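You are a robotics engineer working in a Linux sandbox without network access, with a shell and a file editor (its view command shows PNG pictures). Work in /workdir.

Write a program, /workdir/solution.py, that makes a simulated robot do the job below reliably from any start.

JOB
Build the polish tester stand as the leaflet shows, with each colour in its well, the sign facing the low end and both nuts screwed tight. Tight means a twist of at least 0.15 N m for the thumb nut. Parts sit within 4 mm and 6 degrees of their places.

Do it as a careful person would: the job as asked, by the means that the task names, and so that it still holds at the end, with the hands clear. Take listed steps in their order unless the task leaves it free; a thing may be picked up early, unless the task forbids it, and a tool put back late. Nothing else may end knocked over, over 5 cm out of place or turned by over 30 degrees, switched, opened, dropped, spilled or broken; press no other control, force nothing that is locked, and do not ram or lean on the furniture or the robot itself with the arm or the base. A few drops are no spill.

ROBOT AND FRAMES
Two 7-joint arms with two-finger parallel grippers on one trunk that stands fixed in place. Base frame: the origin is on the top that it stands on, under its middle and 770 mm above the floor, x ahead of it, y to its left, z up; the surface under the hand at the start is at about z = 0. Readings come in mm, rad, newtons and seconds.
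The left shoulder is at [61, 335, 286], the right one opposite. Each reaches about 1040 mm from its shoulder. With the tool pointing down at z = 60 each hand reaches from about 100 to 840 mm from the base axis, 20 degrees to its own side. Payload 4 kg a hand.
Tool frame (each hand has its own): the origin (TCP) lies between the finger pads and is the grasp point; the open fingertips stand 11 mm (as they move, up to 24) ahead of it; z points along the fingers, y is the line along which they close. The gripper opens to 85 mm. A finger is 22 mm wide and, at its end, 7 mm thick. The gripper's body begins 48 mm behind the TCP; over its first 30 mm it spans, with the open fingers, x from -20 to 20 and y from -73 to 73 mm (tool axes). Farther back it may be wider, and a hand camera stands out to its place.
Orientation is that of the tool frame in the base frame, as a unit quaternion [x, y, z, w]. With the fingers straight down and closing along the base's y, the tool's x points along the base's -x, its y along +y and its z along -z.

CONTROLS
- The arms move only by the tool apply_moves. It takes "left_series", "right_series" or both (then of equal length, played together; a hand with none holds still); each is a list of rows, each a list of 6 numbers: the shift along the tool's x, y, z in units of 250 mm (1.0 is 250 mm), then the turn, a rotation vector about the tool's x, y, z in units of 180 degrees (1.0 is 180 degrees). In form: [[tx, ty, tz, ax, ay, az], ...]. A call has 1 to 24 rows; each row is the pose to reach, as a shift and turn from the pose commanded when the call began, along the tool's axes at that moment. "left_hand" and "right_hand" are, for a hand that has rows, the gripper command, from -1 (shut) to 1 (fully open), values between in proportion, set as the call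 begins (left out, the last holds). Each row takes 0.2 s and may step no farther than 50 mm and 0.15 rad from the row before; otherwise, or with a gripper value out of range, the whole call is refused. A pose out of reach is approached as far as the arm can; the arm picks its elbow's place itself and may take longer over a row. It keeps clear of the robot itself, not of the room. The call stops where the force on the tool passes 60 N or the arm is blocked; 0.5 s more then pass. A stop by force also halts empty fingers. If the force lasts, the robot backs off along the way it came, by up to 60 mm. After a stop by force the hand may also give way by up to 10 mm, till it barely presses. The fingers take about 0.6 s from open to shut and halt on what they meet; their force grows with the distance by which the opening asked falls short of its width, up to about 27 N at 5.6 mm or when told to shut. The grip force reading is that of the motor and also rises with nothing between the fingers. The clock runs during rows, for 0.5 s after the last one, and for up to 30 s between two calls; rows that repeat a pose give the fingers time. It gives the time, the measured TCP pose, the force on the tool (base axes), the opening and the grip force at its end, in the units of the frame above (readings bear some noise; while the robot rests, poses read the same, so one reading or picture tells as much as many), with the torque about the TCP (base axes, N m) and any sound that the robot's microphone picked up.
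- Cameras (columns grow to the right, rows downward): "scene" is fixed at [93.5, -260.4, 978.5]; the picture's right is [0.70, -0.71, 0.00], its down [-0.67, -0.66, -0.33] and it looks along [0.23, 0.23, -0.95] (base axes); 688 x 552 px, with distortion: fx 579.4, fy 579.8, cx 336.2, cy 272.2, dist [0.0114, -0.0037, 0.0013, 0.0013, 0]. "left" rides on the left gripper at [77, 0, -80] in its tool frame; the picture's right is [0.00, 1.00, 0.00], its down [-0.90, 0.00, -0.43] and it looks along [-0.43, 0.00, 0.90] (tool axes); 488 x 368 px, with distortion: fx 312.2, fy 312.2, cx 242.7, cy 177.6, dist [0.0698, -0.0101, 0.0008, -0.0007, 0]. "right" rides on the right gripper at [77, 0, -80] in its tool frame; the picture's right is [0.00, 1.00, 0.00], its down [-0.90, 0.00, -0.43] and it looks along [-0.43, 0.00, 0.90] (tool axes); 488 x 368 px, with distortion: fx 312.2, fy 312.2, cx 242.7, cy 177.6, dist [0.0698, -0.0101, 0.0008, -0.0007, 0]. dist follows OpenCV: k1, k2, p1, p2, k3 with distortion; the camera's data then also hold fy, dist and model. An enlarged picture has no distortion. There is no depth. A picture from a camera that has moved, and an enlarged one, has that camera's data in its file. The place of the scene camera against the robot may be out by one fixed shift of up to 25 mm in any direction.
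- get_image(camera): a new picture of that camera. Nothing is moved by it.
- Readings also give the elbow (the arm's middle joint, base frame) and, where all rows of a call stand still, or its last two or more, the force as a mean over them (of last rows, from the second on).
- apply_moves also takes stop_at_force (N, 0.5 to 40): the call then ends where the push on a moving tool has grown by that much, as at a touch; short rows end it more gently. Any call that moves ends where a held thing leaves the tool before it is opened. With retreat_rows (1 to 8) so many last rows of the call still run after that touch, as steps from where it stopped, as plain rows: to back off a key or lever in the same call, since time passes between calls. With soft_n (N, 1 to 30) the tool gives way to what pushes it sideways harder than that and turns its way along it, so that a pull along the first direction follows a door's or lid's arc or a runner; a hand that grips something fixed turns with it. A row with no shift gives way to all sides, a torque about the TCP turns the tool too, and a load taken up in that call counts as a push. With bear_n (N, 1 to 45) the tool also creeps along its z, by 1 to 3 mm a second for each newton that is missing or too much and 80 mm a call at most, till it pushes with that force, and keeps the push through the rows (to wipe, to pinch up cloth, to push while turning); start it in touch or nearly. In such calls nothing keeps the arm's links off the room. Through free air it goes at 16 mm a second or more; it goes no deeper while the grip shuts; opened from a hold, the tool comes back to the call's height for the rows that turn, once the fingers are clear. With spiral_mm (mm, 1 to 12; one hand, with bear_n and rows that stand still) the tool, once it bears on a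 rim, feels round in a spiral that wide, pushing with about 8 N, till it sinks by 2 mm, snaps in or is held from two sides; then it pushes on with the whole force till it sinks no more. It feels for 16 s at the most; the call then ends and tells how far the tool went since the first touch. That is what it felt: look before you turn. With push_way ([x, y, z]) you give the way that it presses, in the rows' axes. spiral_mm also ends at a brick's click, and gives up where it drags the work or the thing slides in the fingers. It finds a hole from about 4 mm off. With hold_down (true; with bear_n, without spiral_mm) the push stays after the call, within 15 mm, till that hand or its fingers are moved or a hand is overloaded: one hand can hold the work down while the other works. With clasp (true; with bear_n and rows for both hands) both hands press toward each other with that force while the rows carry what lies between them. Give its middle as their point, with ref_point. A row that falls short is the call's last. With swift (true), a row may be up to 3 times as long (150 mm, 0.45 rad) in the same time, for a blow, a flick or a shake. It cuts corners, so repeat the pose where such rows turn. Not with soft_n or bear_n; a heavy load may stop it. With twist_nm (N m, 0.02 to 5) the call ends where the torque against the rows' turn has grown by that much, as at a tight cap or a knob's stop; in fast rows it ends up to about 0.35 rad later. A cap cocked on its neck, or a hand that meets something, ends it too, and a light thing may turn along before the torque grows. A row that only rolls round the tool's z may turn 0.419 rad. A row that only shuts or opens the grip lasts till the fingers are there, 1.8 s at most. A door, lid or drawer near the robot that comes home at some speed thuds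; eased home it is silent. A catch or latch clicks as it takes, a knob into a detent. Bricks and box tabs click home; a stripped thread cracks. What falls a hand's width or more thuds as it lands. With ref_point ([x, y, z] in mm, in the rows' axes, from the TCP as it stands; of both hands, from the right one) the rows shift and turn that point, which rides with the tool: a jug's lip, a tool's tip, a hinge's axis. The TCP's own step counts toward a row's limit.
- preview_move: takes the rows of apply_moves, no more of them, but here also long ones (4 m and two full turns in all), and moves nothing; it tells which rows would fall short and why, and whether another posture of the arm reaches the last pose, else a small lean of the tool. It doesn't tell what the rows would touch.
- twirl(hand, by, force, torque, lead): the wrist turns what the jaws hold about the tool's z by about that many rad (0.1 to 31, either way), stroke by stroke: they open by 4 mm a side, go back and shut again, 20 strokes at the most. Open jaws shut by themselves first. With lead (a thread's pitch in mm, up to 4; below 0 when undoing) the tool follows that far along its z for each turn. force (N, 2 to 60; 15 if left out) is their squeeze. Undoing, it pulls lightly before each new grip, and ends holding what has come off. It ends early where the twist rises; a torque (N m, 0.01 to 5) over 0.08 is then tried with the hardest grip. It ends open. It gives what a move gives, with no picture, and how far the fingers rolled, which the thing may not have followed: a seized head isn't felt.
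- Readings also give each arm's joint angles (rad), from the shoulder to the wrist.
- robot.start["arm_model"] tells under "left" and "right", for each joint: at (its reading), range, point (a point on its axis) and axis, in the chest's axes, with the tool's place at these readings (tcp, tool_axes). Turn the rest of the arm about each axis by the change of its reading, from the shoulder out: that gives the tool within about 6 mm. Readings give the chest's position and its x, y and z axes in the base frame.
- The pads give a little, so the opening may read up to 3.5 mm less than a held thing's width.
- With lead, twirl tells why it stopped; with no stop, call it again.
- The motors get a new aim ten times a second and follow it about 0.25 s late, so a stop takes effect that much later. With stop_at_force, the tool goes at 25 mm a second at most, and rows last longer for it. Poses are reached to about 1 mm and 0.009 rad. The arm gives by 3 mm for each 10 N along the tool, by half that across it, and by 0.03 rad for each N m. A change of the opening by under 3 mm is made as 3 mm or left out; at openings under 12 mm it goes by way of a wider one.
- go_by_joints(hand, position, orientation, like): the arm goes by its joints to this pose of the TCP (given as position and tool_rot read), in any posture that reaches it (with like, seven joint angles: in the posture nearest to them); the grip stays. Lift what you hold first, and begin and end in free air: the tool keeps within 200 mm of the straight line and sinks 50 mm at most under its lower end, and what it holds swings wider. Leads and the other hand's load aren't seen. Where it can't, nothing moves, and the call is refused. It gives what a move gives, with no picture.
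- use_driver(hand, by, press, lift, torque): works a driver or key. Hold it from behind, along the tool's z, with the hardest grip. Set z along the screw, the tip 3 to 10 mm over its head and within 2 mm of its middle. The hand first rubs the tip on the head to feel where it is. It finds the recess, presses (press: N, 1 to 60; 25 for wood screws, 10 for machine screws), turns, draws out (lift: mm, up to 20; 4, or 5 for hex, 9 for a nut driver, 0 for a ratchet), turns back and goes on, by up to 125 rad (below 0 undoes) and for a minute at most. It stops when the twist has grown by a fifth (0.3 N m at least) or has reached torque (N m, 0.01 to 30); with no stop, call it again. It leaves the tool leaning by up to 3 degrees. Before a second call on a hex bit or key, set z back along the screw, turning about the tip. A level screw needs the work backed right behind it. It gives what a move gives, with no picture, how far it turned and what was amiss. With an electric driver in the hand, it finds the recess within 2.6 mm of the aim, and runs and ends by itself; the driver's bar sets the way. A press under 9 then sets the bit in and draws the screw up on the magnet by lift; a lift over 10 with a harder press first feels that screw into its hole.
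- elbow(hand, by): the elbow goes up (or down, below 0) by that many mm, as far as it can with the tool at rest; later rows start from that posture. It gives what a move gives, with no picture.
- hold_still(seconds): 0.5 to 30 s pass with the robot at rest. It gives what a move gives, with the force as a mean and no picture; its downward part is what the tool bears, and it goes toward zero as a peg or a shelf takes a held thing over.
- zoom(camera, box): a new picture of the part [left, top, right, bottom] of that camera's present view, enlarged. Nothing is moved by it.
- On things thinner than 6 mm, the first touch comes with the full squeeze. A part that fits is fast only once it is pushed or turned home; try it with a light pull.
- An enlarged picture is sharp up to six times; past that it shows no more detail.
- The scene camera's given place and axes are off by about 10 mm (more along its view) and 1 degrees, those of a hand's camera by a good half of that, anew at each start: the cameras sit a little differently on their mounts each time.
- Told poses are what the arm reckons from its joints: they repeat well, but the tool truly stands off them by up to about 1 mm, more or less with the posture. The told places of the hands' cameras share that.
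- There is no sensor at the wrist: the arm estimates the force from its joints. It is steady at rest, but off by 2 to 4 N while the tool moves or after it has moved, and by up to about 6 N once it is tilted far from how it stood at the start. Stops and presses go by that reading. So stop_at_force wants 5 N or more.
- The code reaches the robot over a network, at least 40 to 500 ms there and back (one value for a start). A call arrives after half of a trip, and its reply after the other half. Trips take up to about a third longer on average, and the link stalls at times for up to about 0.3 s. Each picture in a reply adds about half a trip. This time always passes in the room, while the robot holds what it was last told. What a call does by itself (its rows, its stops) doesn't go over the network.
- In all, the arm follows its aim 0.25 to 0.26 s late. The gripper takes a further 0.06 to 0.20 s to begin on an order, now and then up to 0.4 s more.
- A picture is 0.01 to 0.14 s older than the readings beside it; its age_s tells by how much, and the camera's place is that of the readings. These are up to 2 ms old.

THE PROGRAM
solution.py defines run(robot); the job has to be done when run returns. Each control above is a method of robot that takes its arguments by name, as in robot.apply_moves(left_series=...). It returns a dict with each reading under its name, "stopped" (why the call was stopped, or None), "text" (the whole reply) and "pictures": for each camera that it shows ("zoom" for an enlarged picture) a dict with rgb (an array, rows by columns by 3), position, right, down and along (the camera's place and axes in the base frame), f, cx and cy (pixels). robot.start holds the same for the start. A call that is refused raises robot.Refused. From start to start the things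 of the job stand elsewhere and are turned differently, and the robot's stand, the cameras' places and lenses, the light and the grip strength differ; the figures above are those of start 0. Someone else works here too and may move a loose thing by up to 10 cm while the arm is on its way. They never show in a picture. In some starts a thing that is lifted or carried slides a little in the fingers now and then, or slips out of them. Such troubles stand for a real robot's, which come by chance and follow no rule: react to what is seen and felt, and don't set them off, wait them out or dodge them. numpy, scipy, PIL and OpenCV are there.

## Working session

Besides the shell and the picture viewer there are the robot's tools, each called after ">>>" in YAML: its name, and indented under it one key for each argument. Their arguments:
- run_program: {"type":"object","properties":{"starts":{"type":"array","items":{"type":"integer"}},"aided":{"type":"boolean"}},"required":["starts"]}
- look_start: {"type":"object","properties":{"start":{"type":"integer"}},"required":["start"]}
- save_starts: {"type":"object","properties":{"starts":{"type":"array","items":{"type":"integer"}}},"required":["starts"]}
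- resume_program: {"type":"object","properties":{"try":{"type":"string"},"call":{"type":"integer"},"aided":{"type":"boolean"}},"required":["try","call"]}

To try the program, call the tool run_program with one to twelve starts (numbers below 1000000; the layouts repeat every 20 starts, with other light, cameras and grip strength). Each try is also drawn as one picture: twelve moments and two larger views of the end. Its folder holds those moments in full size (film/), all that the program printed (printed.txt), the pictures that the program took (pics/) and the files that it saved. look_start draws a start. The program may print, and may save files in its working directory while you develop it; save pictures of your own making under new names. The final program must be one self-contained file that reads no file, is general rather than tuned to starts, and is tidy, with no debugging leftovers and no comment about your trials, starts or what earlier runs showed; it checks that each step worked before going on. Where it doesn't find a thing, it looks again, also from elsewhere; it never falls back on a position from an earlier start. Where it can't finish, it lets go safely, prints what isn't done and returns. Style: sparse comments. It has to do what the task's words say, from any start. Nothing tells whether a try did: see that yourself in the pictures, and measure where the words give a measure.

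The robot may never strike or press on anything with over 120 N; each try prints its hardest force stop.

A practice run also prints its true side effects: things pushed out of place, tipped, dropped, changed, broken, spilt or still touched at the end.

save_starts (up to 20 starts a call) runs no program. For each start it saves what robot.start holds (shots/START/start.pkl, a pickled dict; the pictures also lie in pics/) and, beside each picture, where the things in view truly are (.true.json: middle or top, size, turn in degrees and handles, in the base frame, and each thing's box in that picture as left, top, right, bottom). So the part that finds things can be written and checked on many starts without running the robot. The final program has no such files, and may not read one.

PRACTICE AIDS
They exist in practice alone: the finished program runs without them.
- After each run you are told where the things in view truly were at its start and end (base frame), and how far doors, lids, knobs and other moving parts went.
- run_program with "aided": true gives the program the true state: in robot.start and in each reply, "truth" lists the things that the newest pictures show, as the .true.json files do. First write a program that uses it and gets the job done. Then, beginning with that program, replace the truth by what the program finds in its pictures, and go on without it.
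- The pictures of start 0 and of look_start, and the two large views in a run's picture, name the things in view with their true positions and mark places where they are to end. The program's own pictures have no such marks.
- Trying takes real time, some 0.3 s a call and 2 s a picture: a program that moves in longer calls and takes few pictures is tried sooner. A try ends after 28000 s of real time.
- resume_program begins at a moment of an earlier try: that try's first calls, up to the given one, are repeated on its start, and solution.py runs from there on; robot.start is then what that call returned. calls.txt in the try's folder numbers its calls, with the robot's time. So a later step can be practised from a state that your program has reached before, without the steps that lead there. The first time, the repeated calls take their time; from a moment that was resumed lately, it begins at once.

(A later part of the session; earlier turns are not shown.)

>>> run_program:
  starts: [2,8,12,0]
  aided: true

```text
start 2: the program ran to its end; ended at 144 s after 70 calls; force stops 0; side effects: tester side is still touched; picture: runs/011_start2/film.png
truly, at the start (base frame, mm): tester stand base middle [317.0, 45.0, 14.0], turned 156.0 degrees; stepped side middle [355.0, -280.0, 93.0], turned -90.0 degrees; well tray middle [189.0, 298.0, 16.0], turned -63.0 degrees; stepped side middle [355.0, -335.0, 93.0], turned -90.0 degrees; well tray middle [296.0, 320.0, 16.0], turned -75.0 degrees; notched brace middle [350.0, 308.0, 26.0], turned -84.0 degrees; header sign middle [420.0, 315.0, 36.0], turned -84.0 degrees; red polish tester middle [411.0, -187.0, 44.0], turned -122.0 degrees; orange polish tester middle [210.0, -227.0, 44.0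], turned -99.0 degrees; yellow polish tester middle [300.0, -150.0, 44.0], turned -90.0 degrees; green polish tester middle [401.0, -245.0, 44.0], turned -84.0 degrees; blue polish tester middle [225.0, -150.0, 44.0], turned -90.0 degrees; purple polish tester middle [300.0, -210.0, 44.0], turned -90.0 degrees; thumb nut middle [225.0, -287.0, 18.0], turned -100.0 degrees; thumb nut middle [220.0, -335.0, 18.0], turned -90.0 degrees; polish board middle [315.0, -240.0, 10.0], turned -90.0 degrees
truly, at the end (base frame, mm): tester stand base middle [317.0, 45.0, 14.0], turned 156.0 degrees; stepped side middle [385.0, 9.0, 300.0], turned 158.0 degrees; well tray middle [189.0, 298.0, 16.0], turned -63.0 degrees; stepped side middle [355.0, -335.0, 93.0], turned -90.0 degrees; well tray middle [296.0, 320.0, 16.0], turned -75.0 degrees; notched brace middle [350.0, 308.0, 26.0], turned -84.0 degrees; header sign middle [420.0, 315.0, 36.0], turned -84.0 degrees; red polish tester middle [411.0, -187.0, 44.0], turned -122.0 degrees; orange polish tester middle [210.0, -227.0, 44.0], turned -99.0 degrees; yellow polish tester middle [300.0, -150.0, 44.0], turned -90.0 degrees; green polish tester middle [401.0, -245.0, 44.0], turned -84.0 degrees; blue polish tester middle [225.0, -150.0, 44.0], turned -90.0 degrees; purple polish tester middle [300.0, -210.0, 44.0], turned -90.0 degrees; thumb nut middle [225.0, -287.0, 18.0], turned -100.0 degrees; thumb nut middle [220.0, -335.0, 18.0], turned -90.0 degrees; leaflet middle [650.0, -65.0, 133.0], turned -87.0 degrees
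side: the right arm stopped: out of reach
side: the right arm stopped: out of reach
side: the right arm stopped: out of reach
side: the right arm stopped: out of reach
dev stop setbacks

start 8: the program ran to its end; ended at 217 s after 126 calls; force stops 0; side effects: none; picture: runs/011_start8/film.png
truly, at the start (base frame, mm): tester stand base middle [281.0, 72.0, 14.0], turned -93.0 degrees; stepped side middle [355.0, -280.0, 93.0], turned -90.0 degrees; well tray middle [177.0, 286.0, 16.0], turned 75.0 degrees; stepped side middle [355.0, -335.0, 93.0], turned -90.0 degrees; well tray middle [278.0, 300.0, 16.0], turned -90.0 degrees; notched brace middle [348.0, 300.0, 26.0], turned -90.0 degrees; header sign middle [442.0, 252.0, 36.0], turned -78.0 degrees; red polish tester middle [375.0, -150.0, 44.0], turned -90.0 degrees; orange polish tester middle [202.0, -214.0, 44.0], turned -96.0 degrees; yellow polish tester middle [438.0, -201.0, 44.0], turned -110.0 degrees; green polish tester middle [338.0, -214.0, 44.0], turned -62.0 degrees; blue polish tester middle [187.0, -160.0, 44.0], turned 33.0 degrees; purple polish tester middle [269.0, -176.0, 44.0], turned -113.0 degrees; thumb nut middle [205.0, -270.0, 18.0], turned 147.0 degrees; thumb nut middle [207.0, -348.0, 18.0], turned -27.0 degrees; leaflet middle [615.0, 70.0, 133.0], turned -82.0 degrees
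truly, at the end (base frame, mm): tester stand base middle [281.0, 72.0, 14.0], turned -93.0 degrees; stepped side middle [285.0, 152.0, 99.0], turned -93.0 degrees; well tray middle [177.0, 286.0, 16.0], turned 75.0 degrees; stepped side middle [281.0, 75.0, 67.0], turned -93.0 degrees; well tray middle [278.0, 300.0, 16.0], turned -90.0 degrees; notched brace middle [348.0, 300.0, 26.0], turned -90.0 degrees; header sign middle [442.0, 252.0, 36.0], turned -78.0 degrees; red polish tester middle [375.0, -150.0, 44.0], turned -90.0 degrees; orange polish tester middle [202.0, -214.0, 44.0], turned -96.0 degrees; yellow polish tester middle [438.0, -201.0, 44.0], turned -110.0 degrees; green polish tester middle [338.0, -214.0, 44.0], turned -62.0 degrees; blue polish tester middle [187.0, -160.0, 44.0], turned 33.0 degrees; purple polish tester middle [269.0, -176.0, 44.0], turned -113.0 degrees; thumb nut middle [205.0, -270.0, 18.0], turned 147.0 degrees; thumb nut middle [207.0, -348.0, 18.0], turned -27.0 degrees; polish board middle [315.0, -240.0, 10.0], turned -90.0 degrees
side: the right arm stopped: out of reach
side: it slipped out of the fingers
side: it doesn't look as expected
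side: the fingers shut to 24 mm
dev stop setbacks

start 12: the program ran to its end; ended at 228 s after 133 calls; force stops 0; side effects: none; picture: runs/011_start12/film.png
truly, at the start (base frame, mm): tester stand base middle [368.0, 103.0, 14.0], turned -5.0 degrees; stepped side middle [405.0, -230.0, 93.0], turned -90.0 degrees; well tray middle [225.0, 341.0, 16.0], turned -122.0 degrees; stepped side middle [405.0, -285.0, 93.0], turned -90.0 degrees; well tray middle [325.0, 316.0, 16.0], turned -90.0 degrees; notched brace middle [395.0, 316.0, 26.0], turned -90.0 degrees; header sign middle [460.0, 369.0, 36.0], turned 67.0 degrees; red polish tester middle [449.0, -86.0, 44.0], turned -162.0 degrees; orange polish tester middle [275.0, -160.0, 44.0], turned -90.0 degrees; yellow polish tester middle [350.0, -100.0, 44.0], turned -90.0 degrees; green polish tester middle [449.0, -191.0, 44.0], turned -179.0 degrees; blue polish tester middle [400.0, -160.0, 44.0], turned -161.0 degrees; purple polish tester middle [350.0, -160.0, 44.0], turned -90.0 degrees; thumb nut middle [304.0, -225.0, 18.0], turned 124.0 degrees; thumb nut middle [270.0, -285.0, 18.0], turned -90.0 degrees; stand parts board middle [361.0, 316.0, 10.0], turned -90.0 degrees
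truly, at the end (base frame, mm): tester stand base middle [368.0, 103.0, 14.0], turned -5.0 degrees; stepped side middle [294.0, 110.0, 99.0], turned -5.0 degrees; well tray middle [225.0, 341.0, 16.0], turned -122.0 degrees; stepped side middle [441.0, 96.0, 99.0], turned -5.0 degrees; well tray middle [325.0, 316.0, 16.0], turned -90.0 degrees; notched brace middle [369.0, 129.0, 64.0], turned -5.0 degrees; header sign middle [460.0, 369.0, 36.0], turned 67.0 degrees; red polish tester middle [449.0, -86.0, 44.0], turned -162.0 degrees; orange polish tester middle [275.0, -160.0, 44.0], turned -90.0 degrees; yellow polish tester middle [350.0, -100.0, 44.0], turned -90.0 degrees; green polish tester middle [449.0, -191.0, 44.0], turned -179.0 degrees; blue polish tester middle [400.0, -160.0, 44.0], turned -161.0 degrees; purple polish tester middle [350.0, -160.0, 44.0], turned -90.0 degrees; thumb nut middle [304.0, -225.0, 18.0], turned 124.0 degrees; thumb nut middle [270.0, -285.0, 18.0], turned -90.0 degrees; white drawer unit middle [330.0, -674.0, 143.0], turned 180.0 degrees
truly, parts that move: white drawer unit top drawer slides from 0 (shut) to 250 (open) mm: -0 at the start, -0 to -0 on the way, -0 at the end
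brace: the right arm stopped: out of reach
brace: it doesn't look as expected
brace: there is no way to take it
brace: there is no way to take it
dev stop setbacks

start 0: the program ran to its end; ended at 952 s after 445 calls; force stops 0; side effects: tester sign is still touched; picture: runs/011_start0/film.png
truly, at the start (base frame, mm): tester stand base middle [332.0, 13.0, 14.0], turned -18.0 degrees; stepped side middle [355.0, -280.0, 93.0], turned -90.0 degrees; well tray middle [172.0, 240.0, 16.0], turned 81.0 degrees; stepped side middle [355.0, -335.0, 93.0], turned -90.0 degrees; well tray middle [254.0, 316.0, 16.0], turned 90.0 degrees; notched brace middle [323.0, 262.0, 26.0], turned -93.0 degrees; header sign middle [410.0, 230.0, 36.0], turned 84.0 degrees; red polish tester middle [438.0, -193.0, 44.0], turned 4.0 degrees; orange polish tester middle [311.0, -237.0, 44.0], turned -126.0 degrees; yellow polish tester middle [286.0, -164.0, 44.0], turned 73.0 degrees; green polish tester middle [340.0, -173.0, 44.0], turned -16.0 degrees; blue polish tester middle [126.0, -155.0, 15.0], turned -92.0 degrees; purple polish tester middle [412.0, -137.0, 44.0], turned 107.0 degrees; thumb nut middle [210.0, -218.0, 18.0], turned 171.0 degrees; thumb nut middle [219.0, -399.0, 10.0], turned 108.0 degrees; leaflet middle [649.0, -63.0, 133.0], turned -90.0 degrees
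truly, at the end (base frame, mm): tester stand base middle [332.0, 13.0, 14.0], turned -18.0 degrees; stepped side middle [261.0, 36.0, 99.0], turned -18.0 degrees; well tray middle [319.0, -27.0, 56.0], turned -18.0 degrees; stepped side middle [402.0, -9.0, 99.0], turned -18.0 degrees; well tray middle [335.0, 22.0, 90.0], turned -18.0 degrees; notched brace middle [340.0, 38.0, 64.0], turned -18.0 degrees; header sign middle [348.0, 66.0, 192.0], turned -18.0 degrees; red polish tester middle [274.0, -14.0, 88.0], turned -41.0 degrees; orange polish tester middle [318.0, -28.0, 88.0], turned -114.0 degrees; yellow polish tester middle [361.0, -42.0, 88.0], turned -50.0 degrees; green polish tester middle [292.0, 34.0, 122.0], turned 27.0 degrees; blue polish tester middle [335.0, 21.0, 122.0], turned 27.0 degrees; purple polish tester middle [377.0, 8.0, 122.0], turned -16.0 degrees; thumb nut middle [278.0, 88.0, 184.0], turned 62.0 degrees; thumb nut middle [419.0, 43.0, 183.0], turned -65.0 degrees; leaflet middle [649.0, -63.0, 133.0], turned -90.0 degrees
truly, parts that move: white drawer unit top drawer slides from 0 (shut) to 250 (open) mm: -0 at the start, -0 to -0 on the way, -0 at the end
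nut: it lies otherwise than it seemed
dev stop time
```

```bash
cd /workdir; grep -n "===== sign" runs/011_start0/log.txt; sed -n '/===== sign/,$p' runs/011_start0/log.txt | grep -v "line_up\|stand " | cut -c1-420
```

```text
273:[314 472s] ===== sign
[314 472s] ===== sign
[316 477s] plan right w8 (0.0 0.0 47.8 | 180.0 -0.0 0.0) tilts [2. 0.] True 0.43
[319 486s] plan right w8 (0.0 0.0 47.8 | 180.0 -0.0 0.0) tilts [2. 0.] True 0.29
[321 489s] study 0.89 (-0.3 -0.3 0.1 | 1.3 -0.3 -0.0) [410.9 230.4  35.4] 1.00
[323 493s] feel False to go 0.4 F [-1.1 -2.2 -0.2]  q3 -0.51
[324 494s] grip 0 -> 8.0
[332 507s] load 0.71 (0.2 -0.8 1.7 | 0.1 0.1 -0.4)
[332 507s]    part vs seat (0.4 0.1 46.9 | -0.1 0.2 -0.5)
[334 514s] feel True to go 3.3 F [ 0.5 -0.7  1.9] (0.2 -0.1 0.3 | -0.1 0.2 -0.1) q3 -0.95
[336 514s] load 0.68 (0.2 -1.1 1.7 | 0.3 -0.5 0.1)
[336 514s]    part vs seat (1.2 0.9 0.2 | 0.3 -0.4 0.4)
[337 517s] grip 22 -> 21.9
[339 518s] checkpoint 12
[339 518s] ===== nut
[339 518s] plan left w25 (0.0 0.0 30.0 | 180.0 -0.0 0.0) tilts [0. 0.] True 0.61
[342 527s] plan left w25 (0.0 0.0 30.0 | 180.0 -0.0 0.0) tilts [1. 0.] True 0.47
[344 530s] study 0.81 (-0.3 -0.1 -0.4 | -0.1 0.7 0.0) [ 208.9 -217.4   17.1] 1.00
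[346 534s] feel False to go 0.4 F [0.5 0.4 1.3]  q3 -0.11
[347 536s] grip 0 -> 25.7
[355 548s] load 0.72 (-0.4 0.6 0.6 | -0.0 -0.3 -0.0)
[355 548s]    part vs seat (0.4 1.1 37.8 | -0.2 -0.4 0.0)
[357 552s] feel True to go 14.0 F [-0.5 -0.8  1.1] (0.5 -0.4 11.0 | 0.1 0.0 -0.0) q3 -0.14
[359 552s] load 0.68 (-0.4 0.6 0.2 | -0.1 -0.9 -0.0)
[359 552s]    part vs seat (1.4 -0.3 10.2 | -0.0 -0.5 0.0)
[360 560s] None [[279.3, 89.2, 211.8], 38.8, [-1.4, 0.3, 0.5], [-0.02, -0.31, 0.09]] 0.88 [[279.0, 89.0, 188.0], [219.0, -399.0, 10.0]]
[360 560s] twirl fingers rolled: 1.501 / strokes: 2
[363 570s] None [[279.2, 88.0, 211.8], 38.4, [-0.8, 0.2, 0.0], [0.07, -0.08, 0.11]] 3.056 [[280.0, 89.0, 187.0], [219.0, -399.0, 10.0]]
[363 570s] twirl fingers rolled: 3.002 / strokes: 2
[366 629s] None [[279.1, 88.6, 211.7], 38.4, [-1.4, 0.4, -0.1], [0.09, -0.3, 0.11]] 2.567 [[279.0, 89.0, 185.0], [219.0, -399.0, 10.0]]
[366 629s] twirl fingers rolled: 12.008 / strokes: 5
[369 686s] the grip shut on nothing [[279.3, 89.2, 217.4], 0.0, [-0.4, -0.1, 2.6], [0.11, -0.27, 0.06]] 0.665 [[280.0, 89.0, 184.0], [219.0, -399.0, 10.0]]
[369 686s] twirl fingers rolled: 10.123 / strokes: 4 / stopped: the grip shut on nothing
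[373 688s] checkpoint 13
[373 688s] ===== nut
[373 688s] plan left w25 (4.9 0.0 29.4 | -0.0 -165.0 -0.0) tilts [15. 15.] False 3.60
[375 692s] plan left w25 (4.9 0.0 29.4 | -0.0 -165.0 -0.0) tilts [15. 15.] False 3.60
[377 696s] study 0.84 (-0.4 0.6 20.1 | -0.1 -179.2 -0.7) [ 218.9 -398.8   10.3] -1.00
[377 696s] SETBACK <run_path>.Setback: it lies otherwise than it seemed
[378 698s] plan left w25 (17.7 0.0 -6.7 | 68.9 -0.0 -166.3) tilts [45. 45.] False 12.24
[380 705s] plan left w25 (17.7 0.0 -6.7 | 68.9 -0.0 -166.3) tilts [45. 45.] False 12.84
[382 712s] study 0.84 (-0.0 0.9 -0.4 | 1.6 -0.7 0.1) [ 219.  -399.9    8.8] -1.00
[384 716s] feel False to go 0.6 F [ 0.1  0.5 -0.5]  q3 -0.92
[385 717s] grip 0 -> 26.0
[388 723s] elbow 
[392 732s] load 0.81 (1.4 0.6 -0.0 | -0.0 -0.3 -0.1)
[394 735s] feel False to go 3.8 F [-1.3  2.   4.8]  q3 0.17
[395 736s] grip 40 -> 40.0
[397 738s] plan left w25 (21.7 0.0 23.5 | -0.0 -120.0 -0.0) tilts [31. 60.] False 6.23
[400 745s] plan left w25 (21.7 0.0 23.5 | -0.0 -120.0 -0.0) tilts [30. 60.] False 6.22
[402 749s] study 0.89 (1.5 0.1 -0.5 | -1.6 -0.0 -178.4) [ 347.7 -175.9   20.8] 0.01
[404 753s] feel False to go 0.8 F [-2.8  1.  -0.7]  q3 0.06
[405 754s] grip 0 -> 25.2
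[410 763s] load 0.79 (0.0 -0.4 -0.8 | -0.1 0.3 0.0)
[412 766s] feel False to go 1.7 F [0.3 0.6 3.4]  q3 -0.44
[413 767s] grip 40 -> 39.3
[415 768s] plan left w25 (0.0 0.0 30.0 | 180.0 -0.0 0.0) tilts [1. 0.] True 0.44
[418 777s] plan left w25 (0.0 0.0 30.0 | 180.0 -0.0 0.0) tilts [1. 0.] True 0.45
[421 786s] study 0.89 (1.2 -1.5 0.6 | -0.4 -1.5 -0.1) [ 210.7 -235.2   16.8] 1.00
[423 790s] feel False to go 1.1 F [-0.3  0.2 -0.2]  q3 -0.18
[424 791s] grip 0 -> 25.7
[431 801s] load 0.72 (0.5 0.7 1.0 | 0.1 -0.5 0.0)
[431 801s]    part vs seat (2.1 0.7 38.2 | 0.2 -0.8 0.0)
[433 806s] feel True to go 8.5 F [0.8 0.2 0.6] (1.0 -0.2 5.5 | 0.0 -0.1 0.0) q3 0.41
[435 806s] load 0.69 (0.1 0.7 0.7 | 0.2 0.1 0.0)
[435 806s]    part vs seat (0.2 0.0 5.2 | 0.1 0.5 0.0)
[436 815s] None [[419.0, 43.8, 206.4], 38.8, [-0.5, -0.7, -0.1], [0.14, -0.14, 0.19]] 1.084 [[279.0, 89.0, 184.0], [419.0, 43.0, 187.0]]
[436 815s] twirl fingers rolled: 1.501 / strokes: 2
[439 833s] None [[417.9, 43.6, 207.0], 38.4, [0.2, 0.8, 1.8], [-0.05, -0.25, 0.06]] 1.639 [[279.0, 89.0, 184.0], [419.0, 43.0, 187.0]]
[439 833s] twirl fingers rolled: 3.002 / strokes: 3
[442 893s] None [[418.8, 41.8, 206.6], 38.4, [-0.8, -0.6, 0.1], [0.03, -0.23, 0.05]] 1.169 [[278.0, 88.0, 184.0], [419.0, 42.0, 185.0]]
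[442 893s] twirl fingers rolled: 12.008 / strokes: 6
[445 952s] None [[418.4, 42.5, 206.1], 38.4, [0.4, -0.3, 0.9], [0.0, -0.11, 0.26]] 0.688 [[278.0, 88.0, 184.0], [419.0, 43.0, 183.0]]
[445 952s] twirl fingers rolled: 12.008 / strokes: 6
[445 952s] END real 2005 s
```

View /workdir/runs/011_start0/film.png

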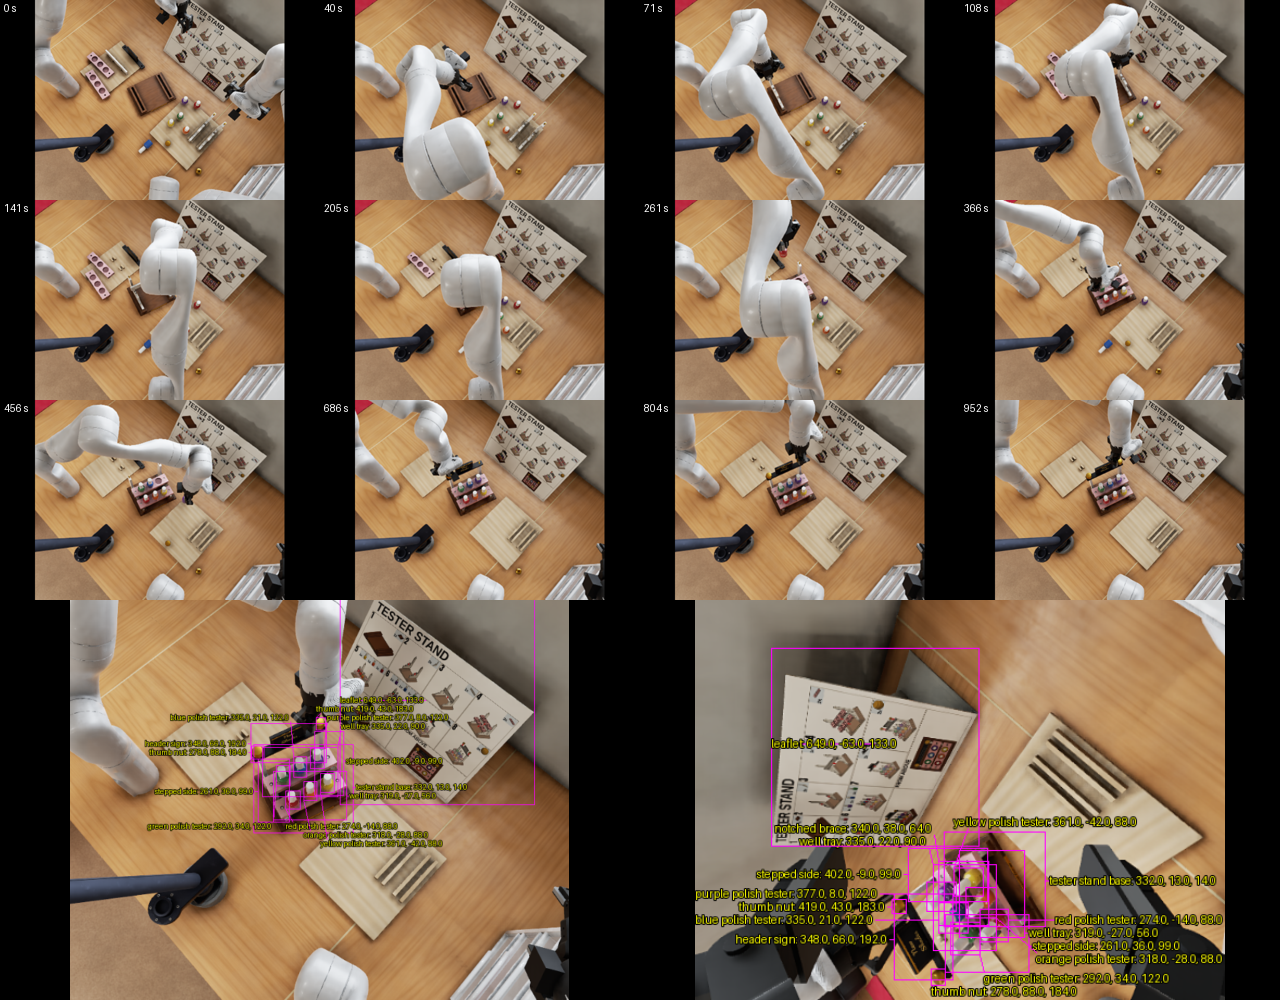

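```bash
cd /workdir; for s in 2 8 12; do echo "--- $s"; grep -v "line_up\|stand \|found" runs/011_start$s/log.txt | cut -c1-250 | grep -B6 -A3 "SETBACK" | head -42; done
```

```text
--- 2
[58 121s] plan right w10 (0.0 55.0 140.8 | 127.3 127.3 0.0) tilts [0. 0.] True 1.22
[60 125s] elbow 
[62 128s] study 0.92 (0.5 0.1 0.8 | 0.1 0.0 0.0) [ 354.7 -280.3   91.9] 1.00
[64 132s] feel False to go 0.2 F [-0.7 -0.7  0.6]  q3 -2.07
[65 133s] grip 0 -> 9.9
[67 140s] apply_moves right hand out of reach, approached as far as the arm can: row 22 (row 22: joint 1, 7 at its end (1 is at the shoulder); short by 9.0 mm and 0.052 rad)
[67 140s] SETBACK <run_path>.Setback: the right arm stopped: out of reach
[68 141s] apply_moves right hand out of reach, approached as far as the arm can: row 2 (row 2: joint 1, 7 at its end (1 is at the shoulder); short by 9.0 mm and 0.052 rad)
[68 141s] SETBACK <run_path>.Setback: the right arm stopped: out of reach
[69 142s] apply_moves right hand out of reach, approached as far as the arm can: row 2 (row 2: joint 1, 7 at its end (1 is at the shoulder); short by 9.0 mm and 0.052 rad)
[69 142s] SETBACK <run_path>.Setback: the right arm stopped: out of reach
[70 144s] apply_moves right hand out of reach, approached as far as the arm can: row 2 (row 2: joint 1, 7 at its end (1 is at the shoulder); short by 9.0 mm and 0.052 rad)
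[70 144s] SETBACK <run_path>.Setback: the right arm stopped: out of reach
[70 144s] END real 201 s
--- 8
[52 86s]    part vs seat (-3.6 1.4 22.0 | 0.2 0.5 -0.6)
[54 90s] feel True to go 17.1 F [-0.1 -0.7  1.3] (-1.7 -1.1 14.2 | -0.1 0.5 -0.2) q3 -0.61
[57 91s] load 0.82 (1.1 4.2 -2.6 | 2.3 0.1 0.1)
[57 91s]    part vs seat (-0.3 1.6 21.3 | 0.3 -0.3 0.2)
[59 95s] feel True to go 17.2 F [ 1.7 -1.1  0.5] (0.7 1.2 14.1 | 0.2 -0.3 0.1) q3 -0.61
[60 112s] work_in [ 3.6  1.1 -0.6] [3.1 1.4 7. ] the right tool went since the first touch: [0.6, -3.2, -0.6]
[61 114s] SETBACK <run_path>.Setback: the right arm stopped: out of reach
[67 120s] load 0.84 (0.8 3.7 -1.8 | 1.9 0.2 0.0)
[67 120s]    part vs seat (-1.7 1.7 39.7 | -0.3 0.1 0.0)
[69 124s] feel True to go 17.6 F [-0.4 -0.1  1.5] (-0.6 0.7 14.7 | -0.2 0.1 -0.1) q3 -0.56
--
[94 155s] study 0.91 (0.3 -0.1 1.0 | 0.1 0.1 0.1) [ 354.8 -334.9   93.1] 1.00
[96 159s] feel False to go 0.2 F [-0.8  0.4  1.2]  q3 -0.74
[97 160s] grip 0 -> 9.9
[99 166s] apply_moves heard: thud / stopped in row 17 (right hand): the held thing left the tool; the commanded pose is now the measured one
[99 166s] forget side
[100 167s] grip 85 -> 85.1
[100 167s] SETBACK <run_path>.Setback: it slipped out of the fingers
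[104 175s] locate side None
[104 175s] locate side None
[108 184s] locate side (array([367.8, -49.6,  84.5]), '1.00')
[108 184s] plan right w10 (0.0 55.0 140.8 | 127.3 -127.3 0.0) tilts [0. 0.] True 0.23
[110 187s] plan right w10 (0.0 55.0 140.8 | 127.3 -127.3 0.0) tilts [2. 0.] True 0.24
[112 190s] study 0.12 (-1.4 -0.5 0.4 | 0.1 0.2 -1.0) [364.  -48.6  85. ] 1.00
[112 190s] forget side
[112 190s] SETBACK <run_path>.Setback: it doesn't look as expected
[118 203s] locate side (array([ 245.9, -100.7,   90.3]), '0.96')
[118 203s] plan right w10 (0.0 55.0 140.8 | 127.3 -127.3 0.0) tilts [16.  0.] True 0.47
[120 208s] plan right w10 (0.0 55.0 140.8 | 127.3 -127.3 0.0) tilts [5. 0.] True 0.32
[122 211s] study 0.35 (-1.5 5.0 -6.0 | -0.1 -0.8 -2.3) [ 258.5 -105.4   85. ] 0.99
[124 214s] feel False to go 0.5 F [ 0.3 -2.9 -1.5]  q3 -1.84
[125 216s] grip 0 -> 0.0
[126 217s] grip 24 -> 24.0
[126 217s] SETBACK <run_path>.Setback: the fingers shut to 24 mm
[126 217s] END real 363 s
--- 12
[103 152s]    part vs seat (1.5 0.2 44.2 | 0.2 -2.3 0.1)
[105 156s] feel True to go 29.6 F [1.  1.2 1. ] (-0.2 0.7 26.6 | 0.2 0.3 -0.2) q3 -0.17
[106 175s] work_in [ -1.   -0.2 -26.6] [4.8 7.1 6.9] the right tool went since the first touch: [-1.3, -0.2, -0.1]
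[108 175s] load 0.81 (-0.4 0.9 2.1 | 0.1 -3.1 0.5)
[108 175s]    part vs seat (0.9 0.3 0.2 | -0.4 -0.0 -0.2)
[109 177s] grip 22 -> 22.0
[110 178s] SETBACK <run_path>.Setback: the right arm stopped: out of reach
[111 179s] plan right w8 (2.8 0.0 32.4 | 178.5 0.0 -23.5) tilts [15. 15.] True 1.70
[114 186s] plan right w8 (2.8 0.0 32.4 | 178.5 0.0 -23.5) tilts [15. 15.] True 2.38
[117 194s] study 0.12 (-24.9 4.4 -44.6 | 0.4 -0.3 -0.6) [391.8 123.2  18.4] 1.00
[117 194s] forget brace
[117 194s] SETBACK <run_path>.Setback: it doesn't look as expected
[123 208s] locate brace None
[123 208s] locate brace None
[125 212s] elbow 
[129 219s] locate brace (array([382.1, 139.2,  17.6]), '1.00')
[129 219s] forget brace
[129 219s] SETBACK <run_path>.Setback: there is no way to take it
[133 228s] locate brace (array([381. , 134.6,  17.6]), '1.00')
[133 228s] forget brace
[133 228s] SETBACK <run_path>.Setback: there is no way to take it
[133 228s] END real 409 s
```

```bash
cd /workdir; sed -n '1,/===== sign/p' runs/011_start0/log.txt | grep "=====\|feel True\|SETBACK\|part vs\|load\|elbow" | cut -c1-130
```

```text
[2 4s] elbow 
[26 43s] ===== side
[39 69s] load 0.73 (1.0 11.8 -6.1 | 7.0 0.1 0.1)
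[39 69s]    part vs seat (0.7 13.7 33.8 | 6.6 -0.1 0.1)
[42 71s] load 0.77 (1.0 11.7 -6.8 | 6.4 0.2 0.2)
[42 71s]    part vs seat (0.2 1.4 20.7 | -0.2 -0.2 0.3)
[44 76s] feel True to go 3.9 F [-0.1  0.1  2.8] (-0.1 -0.2 0.9 | -0.1 0.3 -0.1) q3 -0.49
[46 76s] load 0.78 (1.3 11.0 -6.9 | 6.2 0.1 0.3)
[46 76s]    part vs seat (-0.1 0.1 0.7 | -0.3 0.2 0.0)
[49 78s] ===== side
[62 97s] load 0.69 (1.7 -2.0 0.7 | -0.3 -0.6 -0.1)
[62 97s]    part vs seat (1.3 0.7 40.6 | -0.3 -0.6 -0.1)
[64 102s] feel True to go 17.0 F [-1.4 -0.8  2.3] (0.7 -0.4 14.2 | -0.2 0.0 -0.1) q3 -0.57
[67 103s] load 0.70 (1.5 -1.4 1.0 | -0.1 -0.6 -0.1)
[67 103s]    part vs seat (-1.2 1.0 21.9 | 0.0 0.0 0.1)
[69 108s] feel True to go 3.2 F [-1.3  0.2  2.2] (0.3 -0.8 0.2 | -0.1 -0.0 0.0) q3 -0.56
[71 108s] load 0.69 (1.5 -1.2 1.5 | -0.1 -0.5 -0.0)
[71 108s]    part vs seat (0.2 0.6 0.6 | -0.0 -0.2 -0.1)
[74 112s] ===== brace
[84 130s] elbow 
[89 136s] load 0.79 (0.3 1.6 -2.9 | 0.8 -0.1 -0.1)
[89 136s]    part vs seat (-0.2 0.7 60.1 | 0.9 0.1 -0.1)
[91 140s] feel True to go 30.7 F [-0.6  0.5  0.2] (-0.2 -0.5 27.7 | 0.1 0.2 -0.1) q3 -0.05
[94 141s] load 0.81 (0.1 2.1 -2.9 | 1.5 -0.1 -0.1)
[94 141s]    part vs seat (-0.1 -0.1 43.8 | 0.6 -0.1 -0.0)
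[96 145s] feel True to go 30.7 F [0.9 0.5 1.9] (-0.1 0.1 27.7 | 0.0 -0.1 -0.1) q3 -0.04
[99 146s] load 0.75 (0.2 2.1 -2.9 | 1.6 -0.0 -0.1)
[99 146s]    part vs seat (0.1 -1.2 43.4 | 0.0 -0.2 -0.0)
[101 150s] feel True to go 30.4 F [ 0.2 -0.6  1.6] (0.1 0.2 27.3 | -0.1 0.2 0.3) q3 -0.04
[104 151s] load 0.78 (-0.1 2.3 -2.9 | 1.9 -0.1 -0.1)
[104 151s]    part vs seat (-0.1 -1.0 44.0 | 0.3 -0.5 -0.1)
[106 156s] feel True to go 30.6 F [0.4 0.7 0.3] (-0.0 -0.7 27.6 | 0.0 0.1 -0.1) q3 -0.04
[110 162s] load 0.75 (-0.1 2.3 -2.6 | 1.9 0.1 -0.1)
[110 162s]    part vs seat (-0.1 -1.1 43.9 | 0.3 0.4 0.1)
[112 166s] feel True to go 30.7 F [ 0.8 -1.8  0.7] (-0.4 0.6 27.7 | 0.1 0.0 0.1) q3 -0.03
[115 173s] load 0.84 (-0.3 2.4 -2.1 | 2.1 0.8 -0.1)
[115 173s]    part vs seat (-1.0 0.8 -0.1 | 0.1 0.1 0.2)
[118 175s] ===== tray
[131 197s] load 0.83 (1.7 1.2 -1.7 | 0.3 -0.0 0.2)
[131 197s]    part vs seat (1.3 -0.1 58.5 | 0.3 -0.0 0.1)
[133 203s] feel True to go 3.7 F [-2.7  0.6 -0.6] (-0.3 -0.1 0.7 | 0.0 0.1 0.2) q3 -0.10
[135 203s] load 0.81 (1.4 1.2 -0.7 | 0.2 -0.1 0.1)
[135 203s]    part vs seat (-0.9 -1.3 0.6 | -0.3 0.1 -0.2)
[138 206s] ===== tray
[151 228s] load 0.80 (1.2 1.1 -0.6 | 0.1 -0.3 -0.1)
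[151 228s]    part vs seat (-0.0 -0.1 39.2 | 0.1 -0.1 -0.0)
[153 231s] feel True to go 16.9 F [-1.5 -0.5  1.9] (-0.0 -0.3 13.9 | -0.1 -0.3 -0.2) q3 -0.07
[156 232s] load 0.81 (1.3 1.2 -0.6 | 0.3 -0.3 -0.1)
[156 232s]    part vs seat (-0.5 -1.1 21.7 | 0.2 0.2 -0.1)
[158 237s] feel True to go 3.7 F [ 1.5 -0.9  1.7] (-0.3 0.4 0.7 | 0.1 0.1 0.1) q3 -0.07
[160 237s] load 0.83 (1.1 1.2 -0.3 | 0.3 -0.2 -0.1)
[160 237s]    part vs seat (-0.5 -0.6 0.5 | 0.1 0.1 0.0)
[163 240s] ===== red tester
[178 264s] load 0.51 (-1.0 -0.9 0.7 | -0.3 0.6 0.0)
[178 264s]    part vs seat (0.0 -0.9 38.2 | -0.4 0.4 0.0)
[180 269s] feel True to go 14.0 F [ 0.9 -0.7  0.7] (0.7 -0.9 10.9 | -0.3 -0.2 -0.0) q3 -0.30
[183 270s] load 0.57 (-0.6 -0.8 0.7 | -0.2 0.0 0.0)
[183 270s]    part vs seat (0.9 1.4 19.6 | 0.2 -0.3 -0.0)
[185 274s] feel True to go 3.7 F [ 0.1 -1.9  1.7] (-1.1 0.3 0.6 | 0.2 0.1 -0.0) q3 -0.29
[187 274s] load 0.51 (-0.5 -1.0 1.0 | -0.3 0.2 0.0)
[187 274s]    part vs seat (0.3 0.7 0.7 | 0.0 0.3 -0.0)
[190 278s] ===== orange tester
[204 303s] load 0.72 (1.3 -1.1 0.8 | -0.5 -0.9 -0.0)
[204 303s]    part vs seat (0.3 -1.3 38.2 | -0.5 -0.5 0.0)
[208 308s] load 0.69 (0.6 -0.8 1.1 | -0.4 -0.4 -0.0)
[208 308s]    part vs seat (-0.9 0.2 0.4 | -0.0 0.4 0.0)
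[211 312s] ===== yellow tester
[224 332s] load 0.62 (1.6 -0.1 0.4 | 0.1 -0.0 -0.0)
[224 332s]    part vs seat (1.9 0.3 37.5 | -0.0 0.1 -0.0)
[228 337s] load 0.69 (1.9 -0.0 0.3 | 0.2 -0.1 -0.0)
[228 337s]    part vs seat (0.1 -0.6 0.2 | 0.1 -0.0 -0.0)
[231 341s] ===== green tester
[244 358s] load 0.57 (1.0 -0.3 -0.4 | 0.2 -0.2 -0.0)
[244 358s]    part vs seat (-0.2 0.1 37.7 | -0.0 -0.3 -0.0)
[246 363s] feel True to go 3.3 F [0.4 0.9 1.1] (-0.4 0.0 0.2 | 0.1 -0.2 0.0) q3 0.13
[248 363s] load 0.68 (1.7 0.0 -0.1 | 0.6 -1.1 0.0)
[248 363s]    part vs seat (0.1 -0.1 -0.0 | 0.5 -0.9 -0.0)
[251 367s] ===== blue tester
[264 394s] load 0.69 (1.2 -0.8 0.3 | -0.1 -1.7 0.1)
[284 430s] load 0.53 (-1.1 0.5 -1.7 | 0.5 -0.2 0.0)
[284 430s]    part vs seat (-0.1 -1.8 35.5 | 0.5 -0.3 -0.0)
[287 432s] load 0.59 (0.2 0.5 -2.2 | 0.3 -1.3 -0.0)
[287 432s]    part vs seat (1.3 -0.1 18.7 | -0.3 -1.0 0.0)
[289 438s] feel True to go 4.2 F [ 1.9 -3.2  2.3] (0.4 -0.9 1.2 | -0.2 0.0 0.0) q3 0.38
[291 438s] load 0.63 (0.5 0.6 -2.3 | 0.1 -1.3 -0.0)
[291 438s]    part vs seat (1.0 -0.8 0.4 | -0.3 -0.1 -0.0)
[294 441s] ===== purple tester
[307 464s] load 0.63 (1.6 -0.2 1.6 | 0.1 -1.1 -0.0)
[307 464s]    part vs seat (1.2 -0.3 40.0 | 0.0 -1.1 -0.0)
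[309 469s] feel True to go 4.3 F [-0.8  1.8  1.7] (1.0 -0.1 1.2 | 0.0 -0.2 -0.0) q3 -0.22
[311 469s] load 0.62 (2.2 -0.3 1.3 | 0.1 -1.5 -0.0)
[311 469s]    part vs seat (1.3 -0.1 1.3 | 0.1 -0.6 -0.0)
[314 472s] ===== sign
```

```bash
cd /workdir; ls; ls runs; wc -l src/*.py
```

```text
build.py
dev.py
exp
hooks.py
mont.py
pics
replay.py
runs
shots
solution.py
src
start0
tmp
002_start1
003_start6
004_start1
005_start7
006_start0
006_start16
006_start5
006_start6
007_start21
007_start23
007_start24
007_start28
007_start29
007_start30
007_start32
007_start33
007_start35
007_start37
007_start38
007_start39
008_start0
008_start10
008_start7
008_start8
009_start0
009_start10
009_start7
009_start8
010_start8
011_start0
011_start12
011_start2
011_start8
   87 src/a_geom.py
  205 src/b_shapes.py
  205 src/c_fit.py
  180 src/d_find.py
  232 src/e_scene.py
  174 src/f_arm.py
  138 src/g_plan.py
  421 src/h_job.py
 1642 total
```

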